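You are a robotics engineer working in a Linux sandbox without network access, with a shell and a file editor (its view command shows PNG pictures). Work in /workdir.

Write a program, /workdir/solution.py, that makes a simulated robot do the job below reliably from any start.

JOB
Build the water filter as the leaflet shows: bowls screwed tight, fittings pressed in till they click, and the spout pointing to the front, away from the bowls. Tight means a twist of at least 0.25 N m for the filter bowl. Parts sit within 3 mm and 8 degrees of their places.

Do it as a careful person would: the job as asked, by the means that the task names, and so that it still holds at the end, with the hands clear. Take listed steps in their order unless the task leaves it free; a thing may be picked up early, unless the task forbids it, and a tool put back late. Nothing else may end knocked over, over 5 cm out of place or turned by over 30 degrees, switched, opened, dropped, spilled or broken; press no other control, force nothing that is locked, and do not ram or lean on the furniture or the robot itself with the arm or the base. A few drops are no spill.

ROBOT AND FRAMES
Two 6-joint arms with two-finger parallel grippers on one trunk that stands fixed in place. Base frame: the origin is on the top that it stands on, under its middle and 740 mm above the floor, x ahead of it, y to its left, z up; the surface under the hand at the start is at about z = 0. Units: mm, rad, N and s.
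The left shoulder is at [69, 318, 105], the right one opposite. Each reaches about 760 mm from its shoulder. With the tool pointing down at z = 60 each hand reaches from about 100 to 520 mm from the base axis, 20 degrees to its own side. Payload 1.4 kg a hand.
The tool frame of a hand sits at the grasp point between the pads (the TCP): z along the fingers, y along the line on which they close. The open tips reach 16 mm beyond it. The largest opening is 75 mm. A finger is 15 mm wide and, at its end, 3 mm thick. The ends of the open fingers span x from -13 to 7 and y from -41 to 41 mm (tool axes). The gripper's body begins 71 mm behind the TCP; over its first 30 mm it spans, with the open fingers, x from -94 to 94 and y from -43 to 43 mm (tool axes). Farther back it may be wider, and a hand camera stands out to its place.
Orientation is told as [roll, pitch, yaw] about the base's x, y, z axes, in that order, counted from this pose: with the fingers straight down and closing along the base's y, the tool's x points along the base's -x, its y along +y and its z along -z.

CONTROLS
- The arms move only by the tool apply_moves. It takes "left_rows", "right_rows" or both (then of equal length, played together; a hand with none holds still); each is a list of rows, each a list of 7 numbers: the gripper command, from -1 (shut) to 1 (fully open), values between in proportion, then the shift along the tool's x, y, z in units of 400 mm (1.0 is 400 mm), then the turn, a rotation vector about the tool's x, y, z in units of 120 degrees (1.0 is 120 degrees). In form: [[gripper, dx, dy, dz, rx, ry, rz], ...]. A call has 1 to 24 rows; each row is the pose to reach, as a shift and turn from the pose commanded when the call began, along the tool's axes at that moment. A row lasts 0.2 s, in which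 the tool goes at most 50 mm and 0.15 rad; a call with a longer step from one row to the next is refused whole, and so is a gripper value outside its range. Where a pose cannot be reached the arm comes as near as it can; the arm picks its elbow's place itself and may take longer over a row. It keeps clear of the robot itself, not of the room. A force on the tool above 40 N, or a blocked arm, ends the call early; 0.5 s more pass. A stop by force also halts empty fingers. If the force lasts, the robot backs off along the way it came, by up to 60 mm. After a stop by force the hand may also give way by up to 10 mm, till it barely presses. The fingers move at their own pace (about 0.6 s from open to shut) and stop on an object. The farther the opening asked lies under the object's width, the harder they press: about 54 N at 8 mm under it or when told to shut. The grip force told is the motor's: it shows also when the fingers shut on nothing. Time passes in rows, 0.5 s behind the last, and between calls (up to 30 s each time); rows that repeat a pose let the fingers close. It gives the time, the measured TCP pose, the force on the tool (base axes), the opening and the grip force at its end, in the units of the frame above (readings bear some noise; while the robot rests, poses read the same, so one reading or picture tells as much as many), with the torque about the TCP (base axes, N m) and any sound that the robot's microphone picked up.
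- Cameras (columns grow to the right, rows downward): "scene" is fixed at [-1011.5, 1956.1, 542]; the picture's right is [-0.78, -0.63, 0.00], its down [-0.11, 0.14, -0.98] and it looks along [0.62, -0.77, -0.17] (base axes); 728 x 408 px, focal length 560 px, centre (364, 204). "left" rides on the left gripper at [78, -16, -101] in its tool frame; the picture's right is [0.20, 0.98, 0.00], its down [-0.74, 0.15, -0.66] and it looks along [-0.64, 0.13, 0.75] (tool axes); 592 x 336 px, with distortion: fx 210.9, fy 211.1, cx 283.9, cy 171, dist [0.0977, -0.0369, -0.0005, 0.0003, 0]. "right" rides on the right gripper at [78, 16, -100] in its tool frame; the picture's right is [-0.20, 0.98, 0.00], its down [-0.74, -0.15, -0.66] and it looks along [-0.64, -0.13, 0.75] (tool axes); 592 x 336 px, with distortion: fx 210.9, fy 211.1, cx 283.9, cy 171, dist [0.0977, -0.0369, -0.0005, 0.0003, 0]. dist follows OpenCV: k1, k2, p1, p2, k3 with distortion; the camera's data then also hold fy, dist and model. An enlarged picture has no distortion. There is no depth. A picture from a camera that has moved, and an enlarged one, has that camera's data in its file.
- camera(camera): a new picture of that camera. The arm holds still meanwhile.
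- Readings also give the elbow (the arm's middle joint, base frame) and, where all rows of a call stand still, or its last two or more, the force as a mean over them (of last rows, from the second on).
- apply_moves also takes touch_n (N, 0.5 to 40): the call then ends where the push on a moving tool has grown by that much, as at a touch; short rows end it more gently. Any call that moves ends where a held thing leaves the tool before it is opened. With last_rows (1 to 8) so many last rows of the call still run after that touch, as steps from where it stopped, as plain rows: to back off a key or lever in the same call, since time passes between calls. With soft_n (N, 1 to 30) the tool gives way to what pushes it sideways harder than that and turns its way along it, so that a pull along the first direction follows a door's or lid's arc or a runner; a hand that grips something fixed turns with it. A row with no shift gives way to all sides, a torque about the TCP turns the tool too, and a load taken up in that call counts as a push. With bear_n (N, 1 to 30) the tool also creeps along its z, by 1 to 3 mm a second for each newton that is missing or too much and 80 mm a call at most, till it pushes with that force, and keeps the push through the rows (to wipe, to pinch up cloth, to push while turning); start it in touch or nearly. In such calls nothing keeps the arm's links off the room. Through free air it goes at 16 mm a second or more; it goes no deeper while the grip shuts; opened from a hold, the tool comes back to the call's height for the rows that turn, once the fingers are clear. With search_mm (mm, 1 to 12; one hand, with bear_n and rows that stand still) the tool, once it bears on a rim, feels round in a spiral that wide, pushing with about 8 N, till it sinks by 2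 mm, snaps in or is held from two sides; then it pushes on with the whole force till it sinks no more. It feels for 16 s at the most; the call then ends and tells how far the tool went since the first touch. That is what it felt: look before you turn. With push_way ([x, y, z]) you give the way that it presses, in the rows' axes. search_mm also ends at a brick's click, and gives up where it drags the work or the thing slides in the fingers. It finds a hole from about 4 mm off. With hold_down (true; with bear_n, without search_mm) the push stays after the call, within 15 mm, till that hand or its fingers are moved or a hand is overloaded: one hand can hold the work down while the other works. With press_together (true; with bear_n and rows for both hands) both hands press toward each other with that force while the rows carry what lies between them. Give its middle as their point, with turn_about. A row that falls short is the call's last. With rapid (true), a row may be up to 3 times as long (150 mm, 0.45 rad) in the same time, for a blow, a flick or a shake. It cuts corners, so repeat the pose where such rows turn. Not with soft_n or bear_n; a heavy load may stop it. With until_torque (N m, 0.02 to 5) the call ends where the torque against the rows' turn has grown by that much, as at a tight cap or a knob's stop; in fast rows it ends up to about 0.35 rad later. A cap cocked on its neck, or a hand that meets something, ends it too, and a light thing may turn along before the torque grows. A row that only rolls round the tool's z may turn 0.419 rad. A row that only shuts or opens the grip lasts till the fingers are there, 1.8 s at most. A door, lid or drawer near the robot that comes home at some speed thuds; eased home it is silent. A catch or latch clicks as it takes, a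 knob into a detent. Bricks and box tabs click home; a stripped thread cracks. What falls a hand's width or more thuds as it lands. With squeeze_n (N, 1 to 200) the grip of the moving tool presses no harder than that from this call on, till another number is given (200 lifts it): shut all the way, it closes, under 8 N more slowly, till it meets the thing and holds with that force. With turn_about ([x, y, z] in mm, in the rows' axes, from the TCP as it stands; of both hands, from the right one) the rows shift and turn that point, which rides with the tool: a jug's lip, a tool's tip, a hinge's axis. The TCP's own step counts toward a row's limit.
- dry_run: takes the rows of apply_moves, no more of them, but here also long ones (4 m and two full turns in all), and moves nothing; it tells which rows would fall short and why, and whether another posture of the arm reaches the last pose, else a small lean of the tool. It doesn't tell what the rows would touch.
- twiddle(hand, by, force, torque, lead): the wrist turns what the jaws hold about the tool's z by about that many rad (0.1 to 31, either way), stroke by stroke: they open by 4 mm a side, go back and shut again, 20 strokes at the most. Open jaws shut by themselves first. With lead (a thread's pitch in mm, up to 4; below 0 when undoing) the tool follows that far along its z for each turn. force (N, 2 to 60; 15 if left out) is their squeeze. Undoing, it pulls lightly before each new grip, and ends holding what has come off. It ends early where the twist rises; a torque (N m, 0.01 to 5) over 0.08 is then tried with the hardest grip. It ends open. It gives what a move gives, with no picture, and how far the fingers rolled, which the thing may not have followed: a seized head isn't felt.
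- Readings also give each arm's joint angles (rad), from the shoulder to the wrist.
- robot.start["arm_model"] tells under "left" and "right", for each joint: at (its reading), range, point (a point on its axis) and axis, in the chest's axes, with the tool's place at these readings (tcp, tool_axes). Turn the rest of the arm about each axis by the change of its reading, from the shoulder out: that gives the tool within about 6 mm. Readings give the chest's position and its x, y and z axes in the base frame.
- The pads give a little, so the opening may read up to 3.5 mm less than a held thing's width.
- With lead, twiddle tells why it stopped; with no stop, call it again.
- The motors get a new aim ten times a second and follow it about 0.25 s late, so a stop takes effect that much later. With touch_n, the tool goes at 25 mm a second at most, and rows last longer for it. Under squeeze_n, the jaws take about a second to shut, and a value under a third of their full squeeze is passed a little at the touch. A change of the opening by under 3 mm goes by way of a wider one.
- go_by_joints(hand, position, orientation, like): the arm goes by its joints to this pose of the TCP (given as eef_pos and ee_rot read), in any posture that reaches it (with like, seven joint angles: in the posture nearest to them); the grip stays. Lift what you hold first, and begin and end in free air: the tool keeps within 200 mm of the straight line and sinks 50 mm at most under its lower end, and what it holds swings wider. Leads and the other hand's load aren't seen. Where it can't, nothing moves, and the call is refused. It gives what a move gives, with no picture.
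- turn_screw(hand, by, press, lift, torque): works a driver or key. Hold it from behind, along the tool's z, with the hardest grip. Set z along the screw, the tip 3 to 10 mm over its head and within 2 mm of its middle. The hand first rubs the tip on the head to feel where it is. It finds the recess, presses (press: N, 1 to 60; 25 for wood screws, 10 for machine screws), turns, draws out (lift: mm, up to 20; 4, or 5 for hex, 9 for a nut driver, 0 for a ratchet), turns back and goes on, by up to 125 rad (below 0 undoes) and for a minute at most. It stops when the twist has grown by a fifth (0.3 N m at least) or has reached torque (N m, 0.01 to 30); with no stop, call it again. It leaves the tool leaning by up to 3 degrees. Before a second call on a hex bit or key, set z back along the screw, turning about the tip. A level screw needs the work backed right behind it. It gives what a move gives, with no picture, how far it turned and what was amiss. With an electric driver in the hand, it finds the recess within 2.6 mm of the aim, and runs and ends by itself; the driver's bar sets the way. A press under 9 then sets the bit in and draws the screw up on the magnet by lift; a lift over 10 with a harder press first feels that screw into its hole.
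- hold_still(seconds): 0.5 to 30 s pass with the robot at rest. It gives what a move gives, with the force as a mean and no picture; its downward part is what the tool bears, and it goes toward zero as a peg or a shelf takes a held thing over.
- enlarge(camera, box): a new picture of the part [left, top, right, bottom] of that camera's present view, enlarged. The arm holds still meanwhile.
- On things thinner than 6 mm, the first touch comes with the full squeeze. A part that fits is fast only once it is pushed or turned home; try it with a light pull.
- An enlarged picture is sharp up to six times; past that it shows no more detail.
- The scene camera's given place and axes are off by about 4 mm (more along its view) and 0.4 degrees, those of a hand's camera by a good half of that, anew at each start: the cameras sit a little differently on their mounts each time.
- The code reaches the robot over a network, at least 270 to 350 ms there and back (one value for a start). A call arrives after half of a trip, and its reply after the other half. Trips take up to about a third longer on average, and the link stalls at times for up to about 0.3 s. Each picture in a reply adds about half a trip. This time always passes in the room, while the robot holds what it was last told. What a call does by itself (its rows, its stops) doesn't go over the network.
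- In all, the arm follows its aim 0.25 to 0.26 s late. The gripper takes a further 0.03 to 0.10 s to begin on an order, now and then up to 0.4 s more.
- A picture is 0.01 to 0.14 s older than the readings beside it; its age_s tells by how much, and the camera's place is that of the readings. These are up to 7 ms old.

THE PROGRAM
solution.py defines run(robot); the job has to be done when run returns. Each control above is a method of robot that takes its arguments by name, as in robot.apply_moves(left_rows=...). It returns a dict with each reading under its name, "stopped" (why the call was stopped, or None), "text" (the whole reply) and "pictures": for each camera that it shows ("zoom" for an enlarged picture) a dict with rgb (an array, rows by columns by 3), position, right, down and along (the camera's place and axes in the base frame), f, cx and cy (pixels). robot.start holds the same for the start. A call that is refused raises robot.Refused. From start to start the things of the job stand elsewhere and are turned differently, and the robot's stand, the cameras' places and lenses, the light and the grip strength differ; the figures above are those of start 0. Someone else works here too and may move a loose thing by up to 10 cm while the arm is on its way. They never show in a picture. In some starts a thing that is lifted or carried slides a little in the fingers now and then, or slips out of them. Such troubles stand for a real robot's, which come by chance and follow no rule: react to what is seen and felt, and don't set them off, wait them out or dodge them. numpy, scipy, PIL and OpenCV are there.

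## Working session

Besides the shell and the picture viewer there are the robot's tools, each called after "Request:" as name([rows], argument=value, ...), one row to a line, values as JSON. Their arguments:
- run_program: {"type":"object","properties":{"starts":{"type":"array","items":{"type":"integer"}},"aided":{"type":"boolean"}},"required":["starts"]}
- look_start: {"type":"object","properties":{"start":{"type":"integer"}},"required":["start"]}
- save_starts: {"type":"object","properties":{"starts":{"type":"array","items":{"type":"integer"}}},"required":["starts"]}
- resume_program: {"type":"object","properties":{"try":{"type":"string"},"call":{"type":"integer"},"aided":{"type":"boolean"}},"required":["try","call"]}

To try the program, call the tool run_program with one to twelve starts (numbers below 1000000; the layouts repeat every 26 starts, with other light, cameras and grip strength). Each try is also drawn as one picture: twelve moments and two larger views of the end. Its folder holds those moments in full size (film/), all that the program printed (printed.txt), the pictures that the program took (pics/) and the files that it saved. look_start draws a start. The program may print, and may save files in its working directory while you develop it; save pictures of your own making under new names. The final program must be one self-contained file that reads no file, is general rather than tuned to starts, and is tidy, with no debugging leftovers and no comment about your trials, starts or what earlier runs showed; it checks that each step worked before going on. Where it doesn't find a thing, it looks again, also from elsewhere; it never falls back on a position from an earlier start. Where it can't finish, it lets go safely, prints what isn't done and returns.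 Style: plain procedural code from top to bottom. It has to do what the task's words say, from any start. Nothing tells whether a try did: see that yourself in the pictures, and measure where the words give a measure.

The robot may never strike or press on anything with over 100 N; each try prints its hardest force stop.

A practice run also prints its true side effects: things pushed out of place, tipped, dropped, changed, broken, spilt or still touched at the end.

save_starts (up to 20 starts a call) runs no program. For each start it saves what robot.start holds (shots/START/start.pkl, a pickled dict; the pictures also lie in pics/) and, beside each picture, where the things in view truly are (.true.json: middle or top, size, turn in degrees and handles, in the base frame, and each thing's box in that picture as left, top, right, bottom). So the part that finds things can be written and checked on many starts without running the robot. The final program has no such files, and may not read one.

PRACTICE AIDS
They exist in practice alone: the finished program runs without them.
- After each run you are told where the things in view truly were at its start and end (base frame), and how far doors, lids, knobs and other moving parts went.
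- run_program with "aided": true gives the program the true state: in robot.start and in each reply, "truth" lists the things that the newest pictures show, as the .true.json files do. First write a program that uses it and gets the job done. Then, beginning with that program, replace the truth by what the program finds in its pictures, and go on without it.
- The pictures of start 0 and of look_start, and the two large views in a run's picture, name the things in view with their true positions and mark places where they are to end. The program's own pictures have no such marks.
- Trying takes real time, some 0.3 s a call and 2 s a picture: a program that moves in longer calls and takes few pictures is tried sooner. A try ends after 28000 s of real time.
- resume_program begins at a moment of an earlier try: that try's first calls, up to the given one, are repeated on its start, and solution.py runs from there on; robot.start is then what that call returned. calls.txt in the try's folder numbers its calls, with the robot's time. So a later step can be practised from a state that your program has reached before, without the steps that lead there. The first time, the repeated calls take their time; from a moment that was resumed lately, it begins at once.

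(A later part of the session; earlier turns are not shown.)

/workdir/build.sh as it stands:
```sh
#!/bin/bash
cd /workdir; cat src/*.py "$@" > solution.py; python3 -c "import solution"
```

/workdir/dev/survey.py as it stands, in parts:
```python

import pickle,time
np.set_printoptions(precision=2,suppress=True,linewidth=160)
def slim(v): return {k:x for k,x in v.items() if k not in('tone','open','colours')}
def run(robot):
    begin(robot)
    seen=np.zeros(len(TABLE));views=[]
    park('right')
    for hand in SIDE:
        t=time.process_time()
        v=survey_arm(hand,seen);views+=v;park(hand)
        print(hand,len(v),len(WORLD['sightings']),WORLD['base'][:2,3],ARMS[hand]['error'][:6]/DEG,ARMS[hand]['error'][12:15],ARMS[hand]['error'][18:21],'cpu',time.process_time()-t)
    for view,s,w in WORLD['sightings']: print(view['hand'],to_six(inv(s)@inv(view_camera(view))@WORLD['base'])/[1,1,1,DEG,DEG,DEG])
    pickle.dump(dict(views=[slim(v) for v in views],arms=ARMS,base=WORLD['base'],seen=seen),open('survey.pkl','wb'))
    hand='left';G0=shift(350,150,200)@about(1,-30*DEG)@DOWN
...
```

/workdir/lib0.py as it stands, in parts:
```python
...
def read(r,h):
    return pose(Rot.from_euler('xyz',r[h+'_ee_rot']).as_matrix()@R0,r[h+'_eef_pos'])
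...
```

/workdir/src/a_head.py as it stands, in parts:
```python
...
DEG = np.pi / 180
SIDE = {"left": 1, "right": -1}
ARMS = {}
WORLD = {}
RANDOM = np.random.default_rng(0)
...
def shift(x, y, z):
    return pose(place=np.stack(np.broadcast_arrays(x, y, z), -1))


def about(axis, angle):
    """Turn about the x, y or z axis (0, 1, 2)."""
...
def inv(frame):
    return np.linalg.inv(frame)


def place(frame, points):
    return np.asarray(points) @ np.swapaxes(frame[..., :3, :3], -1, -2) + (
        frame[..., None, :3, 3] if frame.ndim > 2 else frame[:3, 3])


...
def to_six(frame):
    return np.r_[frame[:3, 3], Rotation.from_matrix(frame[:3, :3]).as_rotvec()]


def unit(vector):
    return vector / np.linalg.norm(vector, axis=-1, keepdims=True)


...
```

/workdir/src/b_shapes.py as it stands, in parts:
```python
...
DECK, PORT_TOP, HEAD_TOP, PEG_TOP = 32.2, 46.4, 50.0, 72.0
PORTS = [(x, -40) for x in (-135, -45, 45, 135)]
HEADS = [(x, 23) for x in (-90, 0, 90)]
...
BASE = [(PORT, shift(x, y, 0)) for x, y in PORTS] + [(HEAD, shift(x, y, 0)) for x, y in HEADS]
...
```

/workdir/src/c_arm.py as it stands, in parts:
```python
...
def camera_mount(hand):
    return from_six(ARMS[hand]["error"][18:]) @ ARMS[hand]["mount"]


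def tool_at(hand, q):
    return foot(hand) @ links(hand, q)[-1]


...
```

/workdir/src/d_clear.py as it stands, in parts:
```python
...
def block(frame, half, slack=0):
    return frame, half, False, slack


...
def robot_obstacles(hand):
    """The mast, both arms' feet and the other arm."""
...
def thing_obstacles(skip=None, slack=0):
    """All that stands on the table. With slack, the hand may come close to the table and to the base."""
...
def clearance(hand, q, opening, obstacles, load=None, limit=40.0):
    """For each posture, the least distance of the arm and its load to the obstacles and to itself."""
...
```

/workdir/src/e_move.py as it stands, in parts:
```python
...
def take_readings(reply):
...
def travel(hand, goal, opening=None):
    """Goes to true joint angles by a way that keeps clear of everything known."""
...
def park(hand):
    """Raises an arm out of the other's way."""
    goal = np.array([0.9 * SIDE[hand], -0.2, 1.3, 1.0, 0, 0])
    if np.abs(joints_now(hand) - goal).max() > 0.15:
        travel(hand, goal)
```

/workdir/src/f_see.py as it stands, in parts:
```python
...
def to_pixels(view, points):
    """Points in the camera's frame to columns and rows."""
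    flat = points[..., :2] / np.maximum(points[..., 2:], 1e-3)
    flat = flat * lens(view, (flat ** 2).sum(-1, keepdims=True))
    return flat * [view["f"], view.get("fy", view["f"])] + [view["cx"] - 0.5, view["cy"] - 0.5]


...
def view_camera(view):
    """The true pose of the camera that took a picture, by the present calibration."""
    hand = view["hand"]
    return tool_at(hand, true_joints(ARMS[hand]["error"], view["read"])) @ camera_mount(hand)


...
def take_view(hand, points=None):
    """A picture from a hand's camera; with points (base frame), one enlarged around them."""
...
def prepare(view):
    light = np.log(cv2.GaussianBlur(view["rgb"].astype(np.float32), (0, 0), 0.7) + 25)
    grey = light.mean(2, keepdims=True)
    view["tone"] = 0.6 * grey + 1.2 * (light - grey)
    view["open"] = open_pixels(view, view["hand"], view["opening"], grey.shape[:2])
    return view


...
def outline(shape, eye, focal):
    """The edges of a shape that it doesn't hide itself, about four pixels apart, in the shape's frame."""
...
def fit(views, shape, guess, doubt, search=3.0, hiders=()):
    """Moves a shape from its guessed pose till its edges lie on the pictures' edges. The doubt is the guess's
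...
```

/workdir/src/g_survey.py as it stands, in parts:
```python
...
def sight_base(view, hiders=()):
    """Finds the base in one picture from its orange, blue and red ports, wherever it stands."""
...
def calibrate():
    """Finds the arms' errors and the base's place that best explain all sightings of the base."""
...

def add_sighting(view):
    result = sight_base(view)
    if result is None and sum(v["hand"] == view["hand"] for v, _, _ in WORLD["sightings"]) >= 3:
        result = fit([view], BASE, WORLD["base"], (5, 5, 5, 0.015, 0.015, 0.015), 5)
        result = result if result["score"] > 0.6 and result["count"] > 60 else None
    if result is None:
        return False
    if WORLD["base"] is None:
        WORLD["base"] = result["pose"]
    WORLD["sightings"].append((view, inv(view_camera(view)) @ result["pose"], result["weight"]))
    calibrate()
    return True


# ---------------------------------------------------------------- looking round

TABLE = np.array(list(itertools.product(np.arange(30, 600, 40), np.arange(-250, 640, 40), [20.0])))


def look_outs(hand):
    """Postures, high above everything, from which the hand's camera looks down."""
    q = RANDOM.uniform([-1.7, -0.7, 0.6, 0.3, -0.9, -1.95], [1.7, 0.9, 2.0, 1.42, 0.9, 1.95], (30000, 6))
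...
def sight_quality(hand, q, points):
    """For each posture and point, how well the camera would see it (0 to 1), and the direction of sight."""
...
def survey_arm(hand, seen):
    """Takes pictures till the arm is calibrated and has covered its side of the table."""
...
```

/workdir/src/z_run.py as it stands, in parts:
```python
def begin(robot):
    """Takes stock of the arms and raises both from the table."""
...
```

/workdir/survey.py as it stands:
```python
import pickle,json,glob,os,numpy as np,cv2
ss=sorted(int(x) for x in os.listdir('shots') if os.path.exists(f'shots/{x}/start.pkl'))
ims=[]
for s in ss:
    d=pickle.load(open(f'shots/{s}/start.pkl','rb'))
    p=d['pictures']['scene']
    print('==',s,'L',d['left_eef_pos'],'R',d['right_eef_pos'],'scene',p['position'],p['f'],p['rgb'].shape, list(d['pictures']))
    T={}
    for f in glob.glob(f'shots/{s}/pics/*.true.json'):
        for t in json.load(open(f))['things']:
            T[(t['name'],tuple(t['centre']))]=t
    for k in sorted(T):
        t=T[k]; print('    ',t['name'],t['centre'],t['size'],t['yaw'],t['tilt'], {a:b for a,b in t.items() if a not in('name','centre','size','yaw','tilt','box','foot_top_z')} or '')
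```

View /workdir/tmp/m.png

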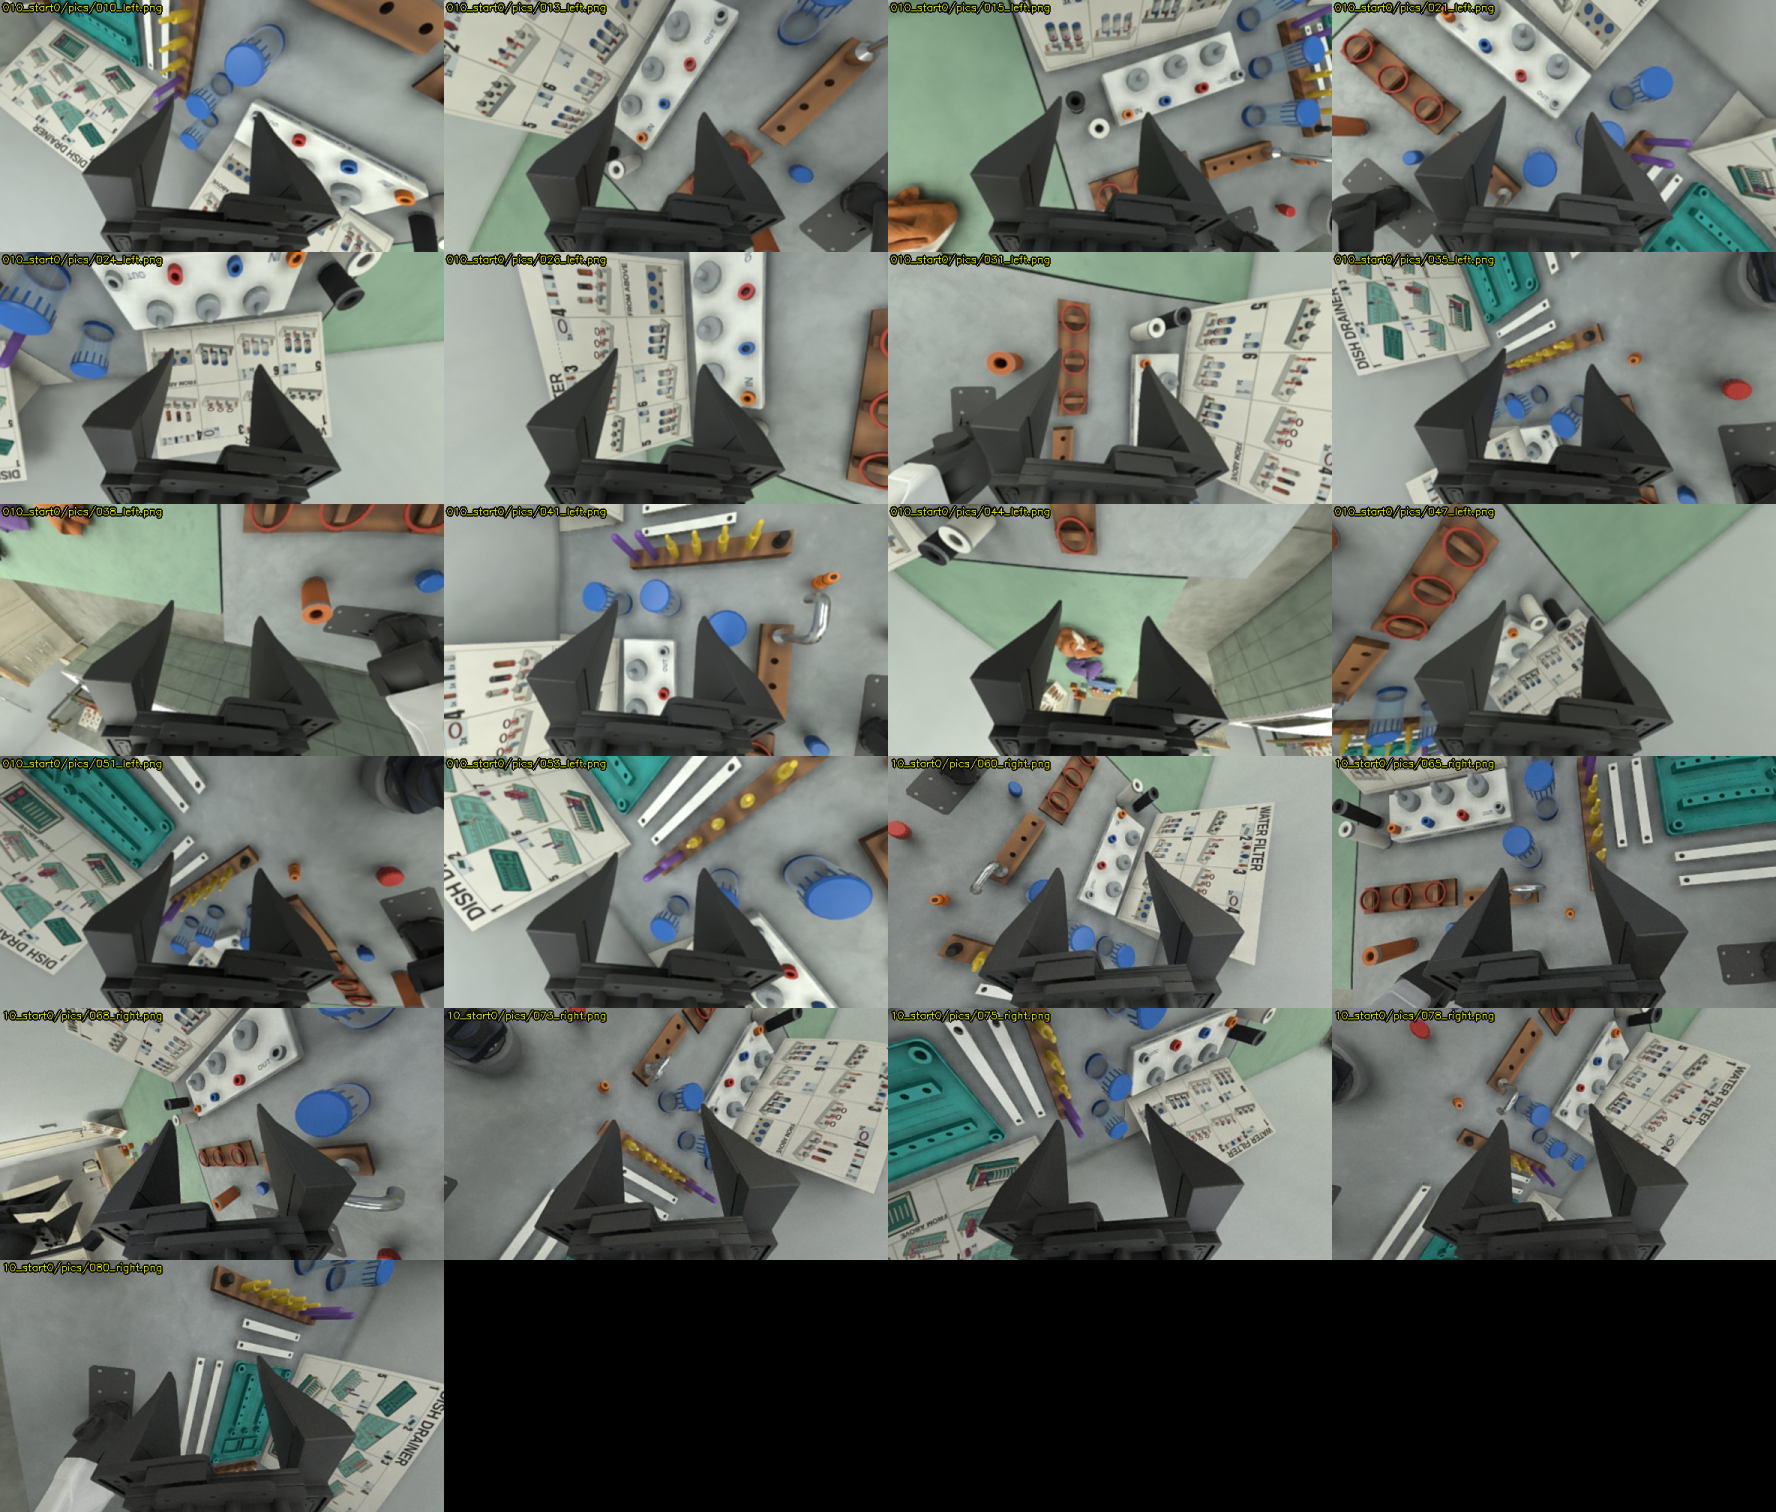

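```bash
cd /workdir && python3 - <<'E'
s=open('src/g_survey.py').read()
old=s[s.index('def add_sighting(view):'):s.index('# ---------------------------------------------------------------- looking round')]
new='''def add_sighting(view):
    """Adds a picture to the calibration if the base shows in it, sharpened by an enlarged one."""
    result = sight_base(view)
    if result is None and sum(v["hand"] == view["hand"] for v, _, _ in WORLD["sightings"]) >= 3:
        result = fit([view], BASE, WORLD["base"], (5, 5, 5, 0.015, 0.015, 0.015), 5)
        result = result if result["score"] > 0.6 and result["count"] > 60 else None
    if result is None:
        return
    marks = place(result["pose"], [(x + dx, y + dy, z) for x, y in PORTS + HEADS
                                   for dx, dy, z in ((-15, -15, DECK), (15, 15, DECK), (0, 0, PEG_TOP))])
    zoom = take_view(view["hand"], marks)
    sharper = fit([zoom], BASE, result["pose"], (5, 5, 5, 0.03, 0.03, 0.03), 2)
    if sharper["score"] > 0.5:
        view, result = zoom, sharper
    if WORLD["base"] is None:
        WORLD["base"] = result["pose"]
    WORLD["sightings"].append((view, inv(view_camera(view)) @ result["pose"], result["weight"]))
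    calibrate()


'''
s=s.replace(old,new)
open('src/g_survey.py','w').write(s)
open('dev/survey.py','w').write('''import pickle,time
np.set_printoptions(precision=1,suppress=True,linewidth=160)
def slim(v): return {k:x for k,x in v.items() if k not in('tone','open','colours')}
def run(robot):
    begin(robot)
    seen=np.zeros(len(TABLE));views=[]
    park('right')
    for hand in SIDE:
        v=survey_arm(hand,seen);views+=v;park(hand)
    r=np.array([to_six(inv(s)@inv(view_camera(view))@WORLD['base'])/[1,1,1,DEG,DEG,DEG] for view,s,w in WORLD['sightings']])
    print(len(views),len(r),WORLD['base'][:2,3],np.sqrt((r**2).mean(0)))
    pickle.dump(dict(views=[slim(v) for v in views],arms=ARMS,base=WORLD['base'],seen=seen,sightings=[(slim(v),s,w) for v,s,w in WORLD['sightings']]),open('survey.pkl','wb'))
''')
E
./build.sh dev/survey.py
```

```text
(no output)
```

Request:
run_program(starts=[0,1,2,3,4,9,12,14,22,25])

```text
start 0: the program ran to its end; ended at 166 s after 75 calls; force stops 0; side effects: none; picture: runs/011_start0/film.png
truly, at the start (base frame, mm): filter base middle [454.0, 325.0, 36.0], turned -87.0 degrees; seal ring middle [246.0, 541.0, 23.0], turned 90.0 degrees; sediment cartridge middle [398.0, 526.0, 43.0], turned -98.0 degrees; seal ring middle [246.0, 455.0, 23.0], turned 90.0 degrees; carbon cartridge middle [458.0, 553.0, 43.0], turned -100.0 degrees; seal ring middle [246.0, 369.0, 23.0], turned 90.0 degrees; ceramic cartridge middle [127.0, 449.0, 43.0], turned 128.0 degrees; filter bowl middle [311.0, 137.0, 54.0], turned 87.0 degrees; filter bowl middle [423.0, 88.0, 54.0], turned 90.0 degrees; filter bowl middle [543.0, 88.0, 54.0], turned 116.0 degrees; hose nipple middle [172.0, 57.0, 23.0], turned -89.0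 degrees; blue knob middle [161.0, 324.0, 17.0], turned 36.0 degrees; red knob middle [69.0, 135.0, 17.0], turned 93.0 degrees; drip tray middle [411.0, -310.0, 11.0], turned -90.0 degrees; long rail middle [267.0, -310.0, 7.0], turned -90.0 degrees; ring board middle [246.0, 455.0, 12.0], turned -90.0 degrees
truly, at the end (base frame, mm): filter base middle [454.0, 325.0, 36.0], turned -87.0 degrees; seal ring middle [246.0, 541.0, 23.0], turned 90.0 degrees; sediment cartridge middle [398.0, 526.0, 43.0], turned -98.0 degrees; seal ring middle [246.0, 455.0, 23.0], turned 90.0 degrees; carbon cartridge middle [458.0, 553.0, 43.0], turned -100.0 degrees; seal ring middle [246.0, 369.0, 23.0], turned 90.0 degrees; ceramic cartridge middle [127.0, 449.0, 43.0], turned 128.0 degrees; filter bowl middle [311.0, 137.0, 54.0], turned 87.0 degrees; filter bowl middle [423.0, 88.0, 54.0], turned 90.0 degrees; filter bowl middle [543.0, 88.0, 54.0], turned 116.0 degrees; hose nipple middle [172.0, 57.0, 23.0], turned -89.0 degrees; blue knob middle [161.0, 324.0, 17.0], turned 36.0 degrees; red knob middle [69.0, 135.0, 17.0], turned 93.0 degrees; spout middle [223.0, 124.0, 73.0], turned -1.0 degrees; plate hoop middle [316.0, -558.0, 47.0], turned 0.0 degrees; plate hoop middle [352.0, -558.0, 47.0], turned 0.0 degrees
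22 14 [449.1 338.9] [0.5 0.6 0.5 0.2 0.2 0.1]

start 1: the program ran to its end; ended at 175 s after 79 calls; force stops 0; side effects: none; picture: runs/011_start1/film.png
truly, at the start (base frame, mm): filter base middle [450.0, 97.0, 36.0], turned -84.0 degrees; seal ring middle [208.0, 310.0, 23.0], turned 96.0 degrees; sediment cartridge middle [425.0, 373.0, 43.0], turned 42.0 degrees; seal ring middle [218.0, 224.0, 23.0], turned 96.0 degrees; carbon cartridge middle [330.0, 285.0, 43.0], turned -50.0 degrees; seal ring middle [227.0, 139.0, 23.0], turned 96.0 degrees; ceramic cartridge middle [558.0, 303.0, 43.0], turned 84.0 degrees; filter bowl middle [306.0, -191.0, 54.0], turned 71.0 degrees; filter bowl middle [406.0, -180.0, 54.0], turned 107.0 degrees; filter bowl middle [490.0, -134.0, 54.0], turned 76.0 degrees; hose nipple middle [184.0, -25.0, 23.0], turned 154.0 degrees; blue knob middle [134.0, -100.0, 17.0], turned 115.0 degrees; red knob middle [309.0, 16.0, 17.0], turned 68.0 degrees; spout middle [238.0, -130.0, 73.0], turned 0.0 degrees; corner post middle [410.0, -260.0, 50.0], turned 90.0 degrees; glass peg middle [454.0, -260.0, 60.0], turned 90.0 degrees
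truly, at the end (base frame, mm): filter base middle [450.0, 97.0, 36.0], turned -84.0 degrees; seal ring middle [208.0, 310.0, 23.0], turned 96.0 degrees; sediment cartridge middle [425.0, 373.0, 43.0], turned 42.0 degrees; seal ring middle [218.0, 224.0, 23.0], turned 96.0 degrees; carbon cartridge middle [330.0, 285.0, 43.0], turned -50.0 degrees; seal ring middle [227.0, 139.0, 23.0], turned 96.0 degrees; ceramic cartridge middle [558.0, 303.0, 43.0], turned 84.0 degrees; filter bowl middle [306.0, -191.0, 54.0], turned 71.0 degrees; filter bowl middle [406.0, -180.0, 54.0], turned 107.0 degrees; filter bowl middle [490.0, -134.0, 54.0], turned 76.0 degrees; hose nipple middle [184.0, -25.0, 23.0], turned 154.0 degrees; blue knob middle [134.0, -100.0, 17.0], turned 115.0 degrees; red knob middle [309.0, 16.0, 17.0], turned 68.0 degrees; spout middle [238.0, -130.0, 73.0], turned 0.0 degrees; long rail middle [267.0, -560.0, 7.0], turned -90.0 degrees; long rail middle [219.0, -560.0, 7.0], turned -90.0 degrees
22 14 [452.1  89. ] [0.3 0.3 0.5 0.3 0.2 0.1]

start 2: the program ran to its end; ended at 169 s after 78 calls; force stops 0; side effects: none; picture: runs/011_start2/film.png
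truly, at the start (base frame, mm): filter base middle [443.0, 110.0, 36.0], turned 98.0 degrees; seal ring middle [209.0, 309.0, 23.0], turned 87.0 degrees; sediment cartridge middle [366.0, 309.0, 43.0], turned 78.0 degrees; seal ring middle [205.0, 223.0, 23.0], turned 87.0 degrees; carbon cartridge middle [497.0, 323.0, 43.0], turned -154.0 degrees; seal ring middle [200.0, 137.0, 23.0], turned 87.0 degrees; ceramic cartridge middle [299.0, 335.0, 43.0], turned -64.0 degrees; filter bowl middle [332.0, -155.0, 54.0], turned 101.0 degrees; filter bowl middle [418.0, -105.0, 54.0], turned 80.0 degrees; filter bowl middle [501.0, -165.0, 54.0], turned 102.0 degrees; hose nipple middle [311.0, 13.0, 23.0], turned -78.0 degrees; red knob middle [136.0, -145.0, 17.0], turned -171.0 degrees; corner post middle [410.0, -260.0, 50.0], turned 90.0 degrees; glass peg middle [454.0, -260.0, 60.0], turned 90.0 degrees; corner post middle [366.0, -260.0, 50.0], turned 90.0 degrees; corner post middle [322.0, -260.0, 50.0], turned 90.0 degrees
truly, at the end (base frame, mm): filter base middle [443.0, 110.0, 36.0], turned 98.0 degrees; seal ring middle [209.0, 309.0, 23.0], turned 87.0 degrees; sediment cartridge middle [366.0, 309.0, 43.0], turned 78.0 degrees; seal ring middle [205.0, 223.0, 23.0], turned 87.0 degrees; carbon cartridge middle [497.0, 323.0, 43.0], turned -154.0 degrees; seal ring middle [200.0, 137.0, 23.0], turned 87.0 degrees; ceramic cartridge middle [299.0, 335.0, 43.0], turned -64.0 degrees; filter bowl middle [332.0, -155.0, 54.0], turned 101.0 degrees; filter bowl middle [418.0, -105.0, 54.0], turned 80.0 degrees; filter bowl middle [501.0, -165.0, 54.0], turned 102.0 degrees; hose nipple middle [311.0, 13.0, 23.0], turned -78.0 degrees; blue knob middle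 [162.0, 60.0, 17.0], turned -62.0 degrees; red knob middle [136.0, -145.0, 17.0], turned -171.0 degrees; spout middle [254.0, -143.0, 73.0], turned 6.0 degrees; long rail middle [267.0, -560.0, 7.0], turned -90.0 degrees; long rail middle [219.0, -560.0, 7.0], turned -90.0 degrees
22 16 [458.2 113.9] [0.5 0.5 0.7 0.3 0.2 0.1]

start 3: the program ran to its end; ended at 166 s after 75 calls; force stops 0; side effects: none; picture: runs/011_start3/film.png
truly, at the start (base frame, mm): filter base middle [322.0, 99.0, 36.0], turned -86.0 degrees; seal ring middle [188.0, 314.0, 23.0], turned 89.0 degrees; sediment cartridge middle [269.0, 365.0, 43.0], turned 176.0 degrees; seal ring middle [187.0, 228.0, 23.0], turned 89.0 degrees; carbon cartridge middle [438.0, 262.0, 43.0], turned -13.0 degrees; seal ring middle [186.0, 142.0, 23.0], turned 89.0 degrees; ceramic cartridge middle [93.0, 122.0, 43.0], turned -114.0 degrees; filter bowl middle [290.0, -128.0, 54.0], turned -91.0 degrees; filter bowl middle [365.0, -160.0, 54.0], turned 74.0 degrees; filter bowl middle [441.0, -73.0, 54.0], turned 95.0 degrees; hose nipple middle [118.0, 51.0, 23.0], turned 18.0 degrees; blue knob middle [125.0, 4.0, 17.0], turned -149.0 degrees; red knob middle [34.0, 160.0, 17.0], turned 97.0 degrees; spout middle [178.0, -142.0, 11.0], turned 16.0 degrees; glass peg middle [403.0, -260.0, 60.0], turned 90.0 degrees; corner post middle [360.0, -260.0, 50.0], turned 90.0 degrees
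truly, at the end (base frame, mm): filter base middle [322.0, 99.0, 36.0], turned -86.0 degrees; seal ring middle [188.0, 314.0, 23.0], turned 89.0 degrees; sediment cartridge middle [269.0, 365.0, 43.0], turned 176.0 degrees; seal ring middle [187.0, 228.0, 23.0], turned 89.0 degrees; carbon cartridge middle [438.0, 262.0, 43.0], turned -13.0 degrees; seal ring middle [186.0, 142.0, 23.0], turned 89.0 degrees; filter bowl middle [290.0, -128.0, 54.0], turned -91.0 degrees; filter bowl middle [365.0, -160.0, 54.0], turned 74.0 degrees; filter bowl middle [441.0, -73.0, 54.0], turned 95.0 degrees; hose nipple middle [118.0, 51.0, 23.0], turned 18.0 degrees; blue knob middle [125.0, 4.0, 17.0], turned -149.0 degrees; red knob middle [34.0, 160.0, 17.0], turned 97.0 degrees; spout middle [178.0, -142.0, 11.0], turned 16.0 degrees; orange t-shirt middle [255.0, 695.0, 22.0], its own corners (two of the hem, then the upper outer ends) [[288.0, 715.0, 6.0], [307.0, 704.0, 2.0], [235.0, 748.0, 3.0], [326.0, 647.0, 1.0]], the middle of its top edge [212.0, 678.0, 5.0], 25% lying open; plate hoop middle [266.0, -808.0, 47.0], turned 0.0 degrees; plate hoop middle [302.0, -808.0, 47.0], turned 0.0 degrees
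22 14 [323.  100.7] [0.5 0.5 0.6 0.4 0.2 0.1]

start 4: the program ran to its end; ended at 161 s after 74 calls; force stops 0; side effects: none; picture: runs/011_start4/film.png
truly, at the start (base frame, mm): filter base middle [382.0, 57.0, 36.0], turned 91.0 degrees; seal ring middle [213.0, 298.0, 23.0], turned 91.0 degrees; sediment cartridge middle [484.0, 317.0, 43.0], turned -90.0 degrees; seal ring middle [215.0, 212.0, 23.0], turned 91.0 degrees; carbon cartridge middle [328.0, 329.0, 43.0], turned -29.0 degrees; seal ring middle [217.0, 126.0, 23.0], turned 91.0 degrees; ceramic cartridge middle [425.0, 306.0, 43.0], turned -108.0 degrees; filter bowl middle [257.0, -192.0, 54.0], turned 87.0 degrees; filter bowl middle [360.0, -169.0, 54.0], turned 83.0 degrees; filter bowl middle [442.0, -162.0, 54.0], turned 87.0 degrees; hose nipple middle [135.0, 275.0, 23.0], turned -27.0 degrees; red knob middle [267.0, -19.0, 17.0], turned 117.0 degrees; spout middle [180.0, -130.0, 73.0], turned 12.0 degrees; glass peg middle [404.0, -260.0, 60.0], turned 91.0 degrees; corner post middle [360.0, -260.0, 50.0], turned 90.0 degrees; glass peg middle [448.0, -260.0, 60.0], turned 90.0 degrees
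truly, at the end (base frame, mm): filter base middle [382.0, 57.0, 36.0], turned 91.0 degrees; seal ring middle [213.0, 298.0, 23.0], turned 91.0 degrees; sediment cartridge middle [484.0, 317.0, 43.0], turned -90.0 degrees; seal ring middle [215.0, 212.0, 23.0], turned 91.0 degrees; carbon cartridge middle [328.0, 329.0, 43.0], turned -29.0 degrees; seal ring middle [217.0, 126.0, 23.0], turned 91.0 degrees; ceramic cartridge middle [425.0, 306.0, 43.0], turned -108.0 degrees; filter bowl middle [257.0, -192.0, 54.0], turned 87.0 degrees; filter bowl middle [360.0, -169.0, 54.0], turned 83.0 degrees; filter bowl middle [442.0, -162.0, 54.0], turned 87.0 degrees; hose nipple middle [135.0, 275.0, 23.0], turned -27.0 degrees; red knob middle [267.0, -19.0, 17.0], turned 117.0 degrees; orange t-shirt middle [255.0, 695.0, 22.0], its own corners (two of the hem, then the upper outer ends) [[288.0, 715.0, 6.0], [307.0, 704.0, 2.0], [235.0, 748.0, 3.0], [326.0, 647.0, 1.0]], the middle of its top edge [212.0, 678.0, 5.0], 25% lying open; drip tray middle [361.0, -560.0, 11.0], turned -90.0 degrees; plate hoop middle [266.0, -808.0, 47.0], turned 0.0 degrees; plate hoop middle [302.0, -808.0, 47.0], turned 0.0 degrees
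21 15 [377.8  59.8] [0.5 0.6 0.7 0.2 0.1 0.1]

start 9: the program ran to its end; ended at 162 s after 79 calls; force stops 0; side effects: none; picture: runs/011_start9/film.png
truly, at the start (base frame, mm): filter base middle [369.0, 101.0, 36.0], turned -93.0 degrees; seal ring middle [225.0, 278.0, 23.0], turned 88.0 degrees; sediment cartridge middle [554.0, 342.0, 43.0], turned 90.0 degrees; seal ring middle [222.0, 192.0, 23.0], turned 88.0 degrees; carbon cartridge middle [426.0, 303.0, 43.0], turned 159.0 degrees; seal ring middle [219.0, 106.0, 23.0], turned 88.0 degrees; ceramic cartridge middle [324.0, 300.0, 43.0], turned 168.0 degrees; filter bowl middle [292.0, -193.0, 54.0], turned 91.0 degrees; filter bowl middle [370.0, -139.0, 54.0], turned -90.0 degrees; filter bowl middle [457.0, -172.0, 54.0], turned -22.0 degrees; blue knob middle [170.0, -51.0, 17.0], turned 20.0 degrees; red knob middle [65.0, -112.0, 17.0], turned -92.0 degrees; spout middle [229.0, -178.0, 11.0], turned 69.0 degrees; corner post middle [410.0, -260.0, 50.0], turned 90.0 degrees; glass peg middle [454.0, -260.0, 60.0], turned 90.0 degrees; corner post middle [366.0, -260.0, 50.0], turned 90.0 degrees
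truly, at the end (base frame, mm): filter base middle [369.0, 101.0, 36.0], turned -93.0 degrees; seal ring middle [225.0, 278.0, 23.0], turned 88.0 degrees; sediment cartridge middle [554.0, 342.0, 43.0], turned 90.0 degrees; seal ring middle [222.0, 192.0, 23.0], turned 88.0 degrees; carbon cartridge middle [426.0, 303.0, 43.0], turned 159.0 degrees; seal ring middle [219.0, 106.0, 23.0], turned 88.0 degrees; ceramic cartridge middle [324.0, 300.0, 43.0], turned 168.0 degrees; filter bowl middle [292.0, -193.0, 54.0], turned 91.0 degrees; filter bowl middle [370.0, -139.0, 54.0], turned -90.0 degrees; filter bowl middle [457.0, -172.0, 54.0], turned -22.0 degrees; hose nipple middle [150.0, 97.0, 23.0], turned -41.0 degrees; red knob middle [65.0, -112.0, 17.0], turned -92.0 degrees; spout middle [229.0, -178.0, 11.0], turned 69.0 degrees; long rail middle [267.0, -560.0, 7.0], turned -90.0 degrees; orange t-shirt middle [305.0, 695.0, 22.0], its own corners (two of the hem, then the upper outer ends) [[338.0, 715.0, 6.0], [357.0, 704.0, 2.0], [285.0, 748.0, 3.0], [376.0, 647.0, 1.0]], the middle of its top edge [262.0, 678.0, 5.0], 25% lying open; long rail middle [219.0, -560.0, 7.0], turned -90.0 degrees
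22 15 [364.6  98.1] [0.4 0.4 0.6 0.2 0.2 0.1]

start 12: the program ran to its end; ended at 182 s after 80 calls; force stops 0; side effects: none; picture: runs/011_start12/film.png
truly, at the start (base frame, mm): filter base middle [397.0, 166.0, 36.0], turned -98.0 degrees; seal ring middle [247.0, 336.0, 23.0], turned 90.0 degrees; sediment cartridge middle [554.0, 393.0, 43.0], turned -53.0 degrees; seal ring middle [247.0, 250.0, 23.0], turned 90.0 degrees; carbon cartridge middle [409.0, 379.0, 43.0], turned -4.0 degrees; seal ring middle [247.0, 164.0, 23.0], turned 90.0 degrees; ceramic cartridge middle [344.0, 396.0, 43.0], turned 171.0 degrees; filter bowl middle [321.0, -128.0, 54.0], turned 118.0 degrees; filter bowl middle [405.0, -114.0, 54.0], turned 80.0 degrees; filter bowl middle [494.0, -121.0, 54.0], turned -173.0 degrees; hose nipple middle [256.0, -144.0, 23.0], turned -97.0 degrees; blue knob middle [158.0, 249.0, 17.0], turned 38.0 degrees; red knob middle [155.0, 195.0, 17.0], turned 169.0 degrees; corner post middle [410.0, -210.0, 50.0], turned 90.0 degrees; short rail middle [396.0, -313.0, 7.0], turned 0.0 degrees; short rail middle [396.0, -266.0, 7.0], turned 0.0 degrees
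truly, at the end (base frame, mm): filter base middle [397.0, 166.0, 36.0], turned -98.0 degrees; seal ring middle [247.0, 336.0, 23.0], turned 90.0 degrees; sediment cartridge middle [554.0, 393.0, 43.0], turned -53.0 degrees; seal ring middle [247.0, 250.0, 23.0], turned 90.0 degrees; carbon cartridge middle [409.0, 379.0, 43.0], turned -4.0 degrees; seal ring middle [247.0, 164.0, 23.0], turned 90.0 degrees; ceramic cartridge middle [344.0, 396.0, 43.0], turned 171.0 degrees; filter bowl middle [321.0, -128.0, 54.0], turned 118.0 degrees; filter bowl middle [405.0, -114.0, 54.0], turned 80.0 degrees; filter bowl middle [494.0, -121.0, 54.0], turned -173.0 degrees; hose nipple middle [256.0, -144.0, 23.0], turned -97.0 degrees; blue knob middle [158.0, 249.0, 17.0], turned 38.0 degrees; red knob middle [155.0, 195.0, 17.0], turned 169.0 degrees; spout middle [160.0, -85.0, 11.0], turned 0.0 degrees; long rail middle [267.0, -510.0, 7.0], turned -90.0 degrees; plate hoop middle [316.0, -758.0, 47.0], turned 0.0 degrees
23 14 [412.3 154.9] [0.5 0.5 0.5 0.3 0.2 0.1]

start 14: the program ran to its end; ended at 157 s after 72 calls; force stops 0; side effects: none; picture: runs/011_start14/film.png
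truly, at the start (base frame, mm): filter base middle [452.0, 207.0, 36.0], turned -94.0 degrees; seal ring middle [240.0, 448.0, 23.0], turned 92.0 degrees; sediment cartridge middle [349.0, 489.0, 43.0], turned -133.0 degrees; seal ring middle [243.0, 362.0, 23.0], turned 92.0 degrees; carbon cartridge middle [423.0, 408.0, 43.0], turned -132.0 degrees; seal ring middle [245.0, 276.0, 23.0], turned 92.0 degrees; ceramic cartridge middle [552.0, 486.0, 43.0], turned 56.0 degrees; filter bowl middle [334.0, -36.0, 54.0], turned 91.0 degrees; filter bowl middle [408.0, -28.0, 54.0], turned 97.0 degrees; filter bowl middle [490.0, -22.0, 54.0], turned 79.0 degrees; hose nipple middle [302.0, 110.0, 23.0], turned 123.0 degrees; blue knob middle [159.0, 96.0, 17.0], turned 40.0 degrees; red knob middle [158.0, 433.0, 17.0], turned 118.0 degrees; spout middle [240.0, 33.0, 73.0], turned -3.0 degrees; short rail middle [396.0, -213.0, 7.0], turned 0.0 degrees; drip tray middle [411.0, -410.0, 11.0], turned -90.0 degrees
truly, at the end (base frame, mm): filter base middle [452.0, 207.0, 36.0], turned -94.0 degrees; seal ring middle [240.0, 448.0, 23.0], turned 92.0 degrees; sediment cartridge middle [349.0, 489.0, 43.0], turned -133.0 degrees; seal ring middle [243.0, 362.0, 23.0], turned 92.0 degrees; carbon cartridge middle [423.0, 408.0, 43.0], turned -132.0 degrees; seal ring middle [245.0, 276.0, 23.0], turned 92.0 degrees; ceramic cartridge middle [552.0, 486.0, 43.0], turned 56.0 degrees; filter bowl middle [334.0, -36.0, 54.0], turned 91.0 degrees; filter bowl middle [408.0, -28.0, 54.0], turned 97.0 degrees; filter bowl middle [490.0, -22.0, 54.0], turned 79.0 degrees; hose nipple middle [302.0, 110.0, 23.0], turned 123.0 degrees; blue knob middle [159.0, 96.0, 17.0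], turned 40.0 degrees; red knob middle [158.0, 433.0, 17.0], turned 118.0 degrees; spout middle [240.0, 33.0, 73.0], turned -3.0 degrees; plate hoop middle [316.0, -658.0, 47.0], turned 0.0 degrees; plate hoop middle [352.0, -658.0, 47.0], turned 0.0 degrees
20 15 [448.8 215.6] [0.5 0.6 0.6 0.2 0.2 0.1]

start 22: the program ran to its end; ended at 159 s after 77 calls; force stops 0; side effects: none; picture: runs/011_start22/film.png
truly, at the start (base frame, mm): filter base middle [423.0, 143.0, 36.0], turned 90.0 degrees; seal ring middle [231.0, 294.0, 23.0], turned 89.0 degrees; sediment cartridge middle [390.0, 345.0, 43.0], turned -30.0 degrees; seal ring middle [230.0, 208.0, 23.0], turned 89.0 degrees; carbon cartridge middle [526.0, 334.0, 43.0], turned 148.0 degrees; seal ring middle [228.0, 122.0, 23.0], turned 89.0 degrees; ceramic cartridge middle [305.0, 300.0, 43.0], turned -111.0 degrees; filter bowl middle [329.0, -152.0, 54.0], turned 87.0 degrees; filter bowl middle [369.0, -74.0, 54.0], turned 90.0 degrees; filter bowl middle [470.0, -114.0, 54.0], turned 117.0 degrees; hose nipple middle [298.0, 154.0, 23.0], turned 154.0 degrees; blue knob middle [308.0, 43.0, 17.0], turned -48.0 degrees; spout middle [249.0, -127.0, 73.0], turned 4.0 degrees; corner post middle [410.0, -260.0, 50.0], turned 90.0 degrees; glass peg middle [454.0, -260.0, 60.0], turned 90.0 degrees; corner post middle [366.0, -260.0, 50.0], turned 90.0 degrees
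truly, at the end (base frame, mm): filter base middle [423.0, 143.0, 36.0], turned 90.0 degrees; seal ring middle [231.0, 294.0, 23.0], turned 89.0 degrees; sediment cartridge middle [390.0, 345.0, 43.0], turned -30.0 degrees; seal ring middle [230.0, 208.0, 23.0], turned 89.0 degrees; carbon cartridge middle [526.0, 334.0, 43.0], turned 148.0 degrees; seal ring middle [228.0, 122.0, 23.0], turned 89.0 degrees; ceramic cartridge middle [305.0, 300.0, 43.0], turned -111.0 degrees; filter bowl middle [329.0, -152.0, 54.0], turned 87.0 degrees; filter bowl middle [369.0, -74.0, 54.0], turned 90.0 degrees; filter bowl middle [470.0, -114.0, 54.0], turned 117.0 degrees; hose nipple middle [298.0, 154.0, 23.0], turned 154.0 degrees; blue knob middle [308.0, 43.0, 17.0], turned -48.0 degrees; red knob middle [201.0, -172.0, 17.0], turned 3.0 degrees; spout middle [249.0, -127.0, 73.0], turned 4.0 degrees; long rail middle [267.0, -560.0, 7.0], turned -90.0 degrees; long rail middle [219.0, -560.0, 7.0], turned -90.0 degrees
24 15 [434.8 142. ] [0.7 0.4 0.5 0.3 0.1 0.1]

start 25: the program ran to its end; ended at 167 s after 74 calls; force stops 0; side effects: none; picture: runs/011_start25/film.png
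truly, at the start (base frame, mm): filter base middle [357.0, 317.0, 36.0], turned -90.0 degrees; seal ring middle [230.0, 536.0, 23.0], turned 92.0 degrees; sediment cartridge middle [408.0, 532.0, 43.0], turned 140.0 degrees; seal ring middle [233.0, 450.0, 23.0], turned 92.0 degrees; carbon cartridge middle [341.0, 550.0, 43.0], turned -113.0 degrees; seal ring middle [236.0, 364.0, 23.0], turned 92.0 degrees; ceramic cartridge middle [483.0, 539.0, 43.0], turned 30.0 degrees; filter bowl middle [321.0, 95.0, 54.0], turned 90.0 degrees; filter bowl middle [416.0, 108.0, 54.0], turned 85.0 degrees; filter bowl middle [540.0, 75.0, 54.0], turned 73.0 degrees; hose nipple middle [123.0, 416.0, 23.0], turned -56.0 degrees; blue knob middle [145.0, 303.0, 17.0], turned 171.0 degrees; red knob middle [380.0, 37.0, 17.0], turned -77.0 degrees; spout middle [253.0, 92.0, 73.0], turned -1.0 degrees; drip tray middle [411.0, -310.0, 11.0], turned -90.0 degrees; long rail middle [267.0, -310.0, 7.0], turned -90.0 degrees
truly, at the end (base frame, mm): filter base middle [357.0, 317.0, 36.0], turned -90.0 degrees; seal ring middle [230.0, 536.0, 23.0], turned 92.0 degrees; sediment cartridge middle [408.0, 532.0, 43.0], turned 140.0 degrees; seal ring middle [233.0, 450.0, 23.0], turned 92.0 degrees; carbon cartridge middle [341.0, 550.0, 43.0], turned -113.0 degrees; seal ring middle [236.0, 364.0, 23.0], turned 92.0 degrees; ceramic cartridge middle [483.0, 539.0, 43.0], turned 30.0 degrees; filter bowl middle [321.0, 95.0, 54.0], turned 90.0 degrees; filter bowl middle [540.0, 75.0, 54.0], turned 73.0 degrees; hose nipple middle [123.0, 416.0, 23.0], turned -56.0 degrees; blue knob middle [145.0, 303.0, 17.0], turned 171.0 degrees; spout middle [253.0, 92.0, 73.0], turned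 -1.0 degrees; ring board middle [233.0, 450.0, 12.0], turned -88.0 degrees
23 13 [374.6 319.1] [0.7 0.5 0.7 0.2 0.1 0.1]
```

```bash
cd /workdir && cat > dev/common.py <<'E'
import pickle,time,json,glob,os,sys
np.set_printoptions(precision=1,suppress=True,linewidth=170)
def slim(v): return {k:x for k,x in v.items() if k not in('tone','open','colours')}
def truth_of(start):
    T={}
    for f in glob.glob(f'/workdir/shots/{start%26}/pics/*.true.json'):
        j=json.load(open(f)); j=j if isinstance(j,list) else j.get('things',j)
        for t in j: T[(t['name'],tuple(t.get('middle',t.get('top',[0]))))]=t
    return list(T.values())
def load_survey(path,robot=None):
    d=pickle.load(open(path,'rb'))
    ARMS.update(d['arms'])
    WORLD.update(robot=robot,base=d['base'],fitted=[],loose=[],heard='',sightings=d['sightings'],
                 fixtures=[block(shift(300, 100, 0), (400, 700, 145)), block(shift(700, 100, 0), (130, 700, 300))])
    return [prepare(v) for v in d['views']]
def true_to_mine(start):
    b=[t for t in truth_of(start) if t['name']=='filter base'][0]
    return WORLD['base']@inv(shift(*b['middle'][:2],0)@about(2,b['turn']*DEG))
def overlay(view,shape,frame,img=None,scale=1,colour=(255,255,0)):
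    cam=view_camera(view)
    img=cv2.resize(view['rgb'],None,fx=scale,fy=scale,interpolation=cv2.INTER_CUBIC) if img is None else img
    p,_=outline(shape,place(inv(frame),cam[:3,3]),view['f'])
    loc=place(inv(cam)@frame,p)
    for u,v in (to_pixels(view,loc[loc[:,2]>10])+0.5)*scale-0.5:
        if abs(u)<5000 and abs(v)<5000: cv2.circle(img,(int(u*16),int(v*16)),8,colour,-1,cv2.LINE_AA,4)
    return img
def save_grid(name,imgs,cols):
    h=max(i.shape[0] for i in imgs);w=max(i.shape[1] for i in imgs)
    out=np.zeros((h*((len(imgs)+cols-1)//cols),w*cols,3),np.uint8)
    for k,i in enumerate(imgs): out[k//cols*h:k//cols*h+i.shape[0],k%cols*w:k%cols*w+i.shape[1]]=i
    cv2.imwrite(name,out[...,::-1])
E
cat > D.py <<'E'
import glob as _g
for _f in sorted(_g.glob('/workdir/src/*.py'))+['/workdir/dev/common.py']:
    exec(compile(open(_f).read(),_f,'exec'))
E
head -c 900 shots/1/pics/000_scene.true.json; ls shots/1/pics
```

```text
{"time_s": 0.0, "things": [{"name": "filter base", "centre": [450.0, 97.0, 36.0], "size": [310.0, 120.0, 72.0], "yaw": -84.0, "tilt": 0, "foot_top_z": [0.0, 72.0], "box": [332, 210, 466, 277]}, {"name": "seal ring", "centre": [208.0, 310.0, 23.0], "size": [55.0, 55.0, 5.0], "yaw": 96.0, "tilt": 0, "foot_top_z": [20.0, 25.0], "box": [223, 242, 254, 254]}, {"name": "sediment cartridge", "centre": [425.0, 373.0, 43.0], "size": [36.0, 36.0, 85.0], "yaw": 42.0, "tilt": 0, "foot_top_z": [0.0, 85.0], "box": [303, 191, 321, 233]}, {"name": "seal ring", "centre": [218.0, 224.0, 23.0], "size": [55.0, 55.0, 5.0], "yaw": 96.0, "tilt": 0, "foot_top_z": [20.0, 25.0], "box": [253, 252, 285, 265]}, {"name": "carbon cartridge", "centre": [330.0, 285.0, 43.0], "size": [36.0, 36.0, 85.0], "yaw": -50.0, "tilt": 0, "foot_top_z": [0.0, 85.0], "box": [290, 204, 311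, 252]}, {"name": "seal ring", "centre": [227.000_left.json
000_left.png
000_left.true.json
000_right.json
000_right.png
000_right.true.json
000_scene.json
000_scene.png
000_scene.true.json
```

```bash
cd /workdir && python3 - <<'E'
s=open('dev/common.py').read()
s=s.replace("j=json.load(open(f)); j=j if isinstance(j,list) else j.get('things',j)","j=json.load(open(f))['things']")
s=s.replace("T[(t['name'],tuple(t.get('middle',t.get('top',[0]))))]=t","T[(t['name'],tuple(t.get('centre',t.get('top',[0]))))]=t")
s=s.replace("b['middle'][:2],0)@about(2,b['turn']*DEG)","b['centre'][:2],0)@about(2,b['yaw']*DEG)")
open('dev/common.py','w').write(s)
E
python3 - <<'E'
from D import *
seen={}
for k in [1,3,14]:
    for t in truth_of(k):
        if t['name'] not in seen or t['name'] in('spout','blue knob'):
            seen[t['name']]=1; print(k,{a:b for a,b in t.items() if a in('name','centre','size','yaw','tilt','foot_top_z')})
E
tail -3 runs/011_start1/calls.txt
cat > dev/close.py <<'E'
def run(robot):
    try:
        views=load_survey('/workdir/runs/011_start1/survey.pkl',robot)
    except Exception as e:
        print('cannot read',e);return
    take_readings(robot.start)
    M=WORLD['base']@inv(shift(450,97,0)@about(2,-84*DEG))
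    WORLD['fixtures']=[block(shift(300, 100, 0), (400, 700, 135)), block(shift(700, 100, 0), (130, 700, 300))]
    out=[]
    for name,hand,c,r,h in [('spout','right',(238,-108),45,131),('nipple','right',(184,-25),14,46),('knob','right',(309,16),15,33),('bowl','right',(306,-191),30,107),('ring','left',(218,224),30,25),('black','left',(330,285),20,85),('white','left',(425,373),20,85)]:
        if name=='ring': park('right')
        p=place(M,[(*c,h/2)])
        q=RANDOM.uniform([-1.9,-0.9,0.5,-0.5,-1.4,-1.95],[1.9,1.3,2.6,1.45,1.4,1.95],(100000,6))
        cam=tool_at(hand,q)@camera_mount(hand)
        loc=place(inv(cam),p)[:,0];d=np.linalg.norm(loc,axis=1)
        k=(d<300)&(loc[:,2]>0.9*d)&(loc[:,1]<-0.1*d)
        q,cam,d=q[k],cam[k],d[k]
        k=clearance(hand,q,75,thing_obstacles()+robot_obstacles(hand))>20
        q,cam,d=q[k],cam[k],d[k]
        ray=unit(p-cam[:,:3,3]);done=[]
        pts=place(M,[(c[0]+a*r,c[1]+b*r,z) for a in(-1,1) for b in(-1,1) for z in(0,h)])
        ok=sight_quality(hand,q,pts)[0].min(1)>0
        for n in range(3):
            s=ok*(1.3+ray[:,2]*(1 if n<2 else -1))*200/d
            for o in done: s=s*np.clip(np.linalg.norm(ray-o,axis=1),0,1)
            i=s.argmax();done.append(ray[i]);travel(hand,q[i])
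            out.append((name,slim(take_view(hand,pts))))
    pickle.dump(out,open('close.pkl','wb'))
E
./build.sh dev/common.py dev/close.py
```

```text
1 {'name': 'filter base', 'centre': [450.0, 97.0, 36.0], 'size': [310.0, 120.0, 72.0], 'yaw': -84.0, 'tilt': 0, 'foot_top_z': [0.0, 72.0]}
1 {'name': 'seal ring', 'centre': [208.0, 310.0, 23.0], 'size': [55.0, 55.0, 5.0], 'yaw': 96.0, 'tilt': 0, 'foot_top_z': [20.0, 25.0]}
1 {'name': 'sediment cartridge', 'centre': [425.0, 373.0, 43.0], 'size': [36.0, 36.0, 85.0], 'yaw': 42.0, 'tilt': 0, 'foot_top_z': [0.0, 85.0]}
1 {'name': 'carbon cartridge', 'centre': [330.0, 285.0, 43.0], 'size': [36.0, 36.0, 85.0], 'yaw': -50.0, 'tilt': 0, 'foot_top_z': [0.0, 85.0]}
1 {'name': 'ceramic cartridge', 'centre': [558.0, 303.0, 43.0], 'size': [36.0, 36.0, 85.0], 'yaw': 84.0, 'tilt': 0, 'foot_top_z': [0.0, 85.0]}
1 {'name': 'filter bowl', 'centre': [306.0, -191.0, 54.0], 'size': [55.0, 55.0, 107.0], 'yaw': 71.0, 'tilt': 0, 'foot_top_z': [0.0, 107.0]}
1 {'name': 'hose nipple', 'centre': [184.0, -25.0, 23.0], 'size': [21.0, 21.0, 46.0], 'yaw': 154.0, 'tilt': 0, 'foot_top_z': [0.0, 46.0]}
1 {'name': 'blue knob', 'centre': [134.0, -100.0, 17.0], 'size': [26.0, 26.0, 33.0], 'yaw': 115.0, 'tilt': 0, 'foot_top_z': [0.0, 33.0]}
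1 {'name': 'red knob', 'centre': [309.0, 16.0, 17.0], 'size': [26.0, 26.0, 33.0], 'yaw': 68.0, 'tilt': 0, 'foot_top_z': [0.0, 33.0]}
1 {'name': 'spout', 'centre': [238.0, -130.0, 73.0], 'size': [27.0, 72.0, 131.0], 'yaw': 0.0, 'tilt': 0, 'foot_top_z': [7.0, 139.0]}
1 {'name': 'corner post', 'centre': [410.0, -260.0, 50.0], 'size': [16.0, 16.0, 85.0], 'yaw': 90.0, 'tilt': 0, 'foot_top_z': [7.0, 92.0]}
1 {'name': 'glass peg', 'centre': [454.0, -260.0, 60.0], 'size': [17.0, 17.0, 106.0], 'yaw': 90.0, 'tilt': 0, 'foot_top_z': [7.0, 113.0]}
3 {'name': 'blue knob', 'centre': [125.0, 4.0, 17.0], 'size': [26.0, 26.0, 33.0], 'yaw': -149.0, 'tilt': 0, 'foot_top_z': [0.0, 33.0]}
3 {'name': 'spout', 'centre': [178.0, -142.0, 11.0], 'size': [27.0, 72.0, 131.0], 'yaw': 16.0, 'tilt': 95, 'foot_top_z': [-8.0, 30.0]}
14 {'name': 'blue knob', 'centre': [159.0, 96.0, 17.0], 'size': [26.0, 26.0, 33.0], 'yaw': 40.0, 'tilt': 180, 'foot_top_z': [0.0, 33.0]}
14 {'name': 'spout', 'centre': [240.0, 33.0, 73.0], 'size': [27.0, 72.0, 131.0], 'yaw': -3.0, 'tilt': 0, 'foot_top_z': [7.0, 139.0]}
14 {'name': 'short rail', 'centre': [396.0, -213.0, 7.0], 'size': [188.0, 18.0, 14.0], 'yaw': 0.0, 'tilt': 0, 'foot_top_z': [0.0, 14.0]}
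14 {'name': 'drip tray', 'centre': [411.0, -410.0, 11.0], 'size': [320.0, 200.0, 21.0], 'yaw': -90.0, 'tilt': 0, 'foot_top_z': [0.0, 21.0]}
77 166.8 s camera
78 172.7 s apply_moves
79 174.7 s apply_moves
```

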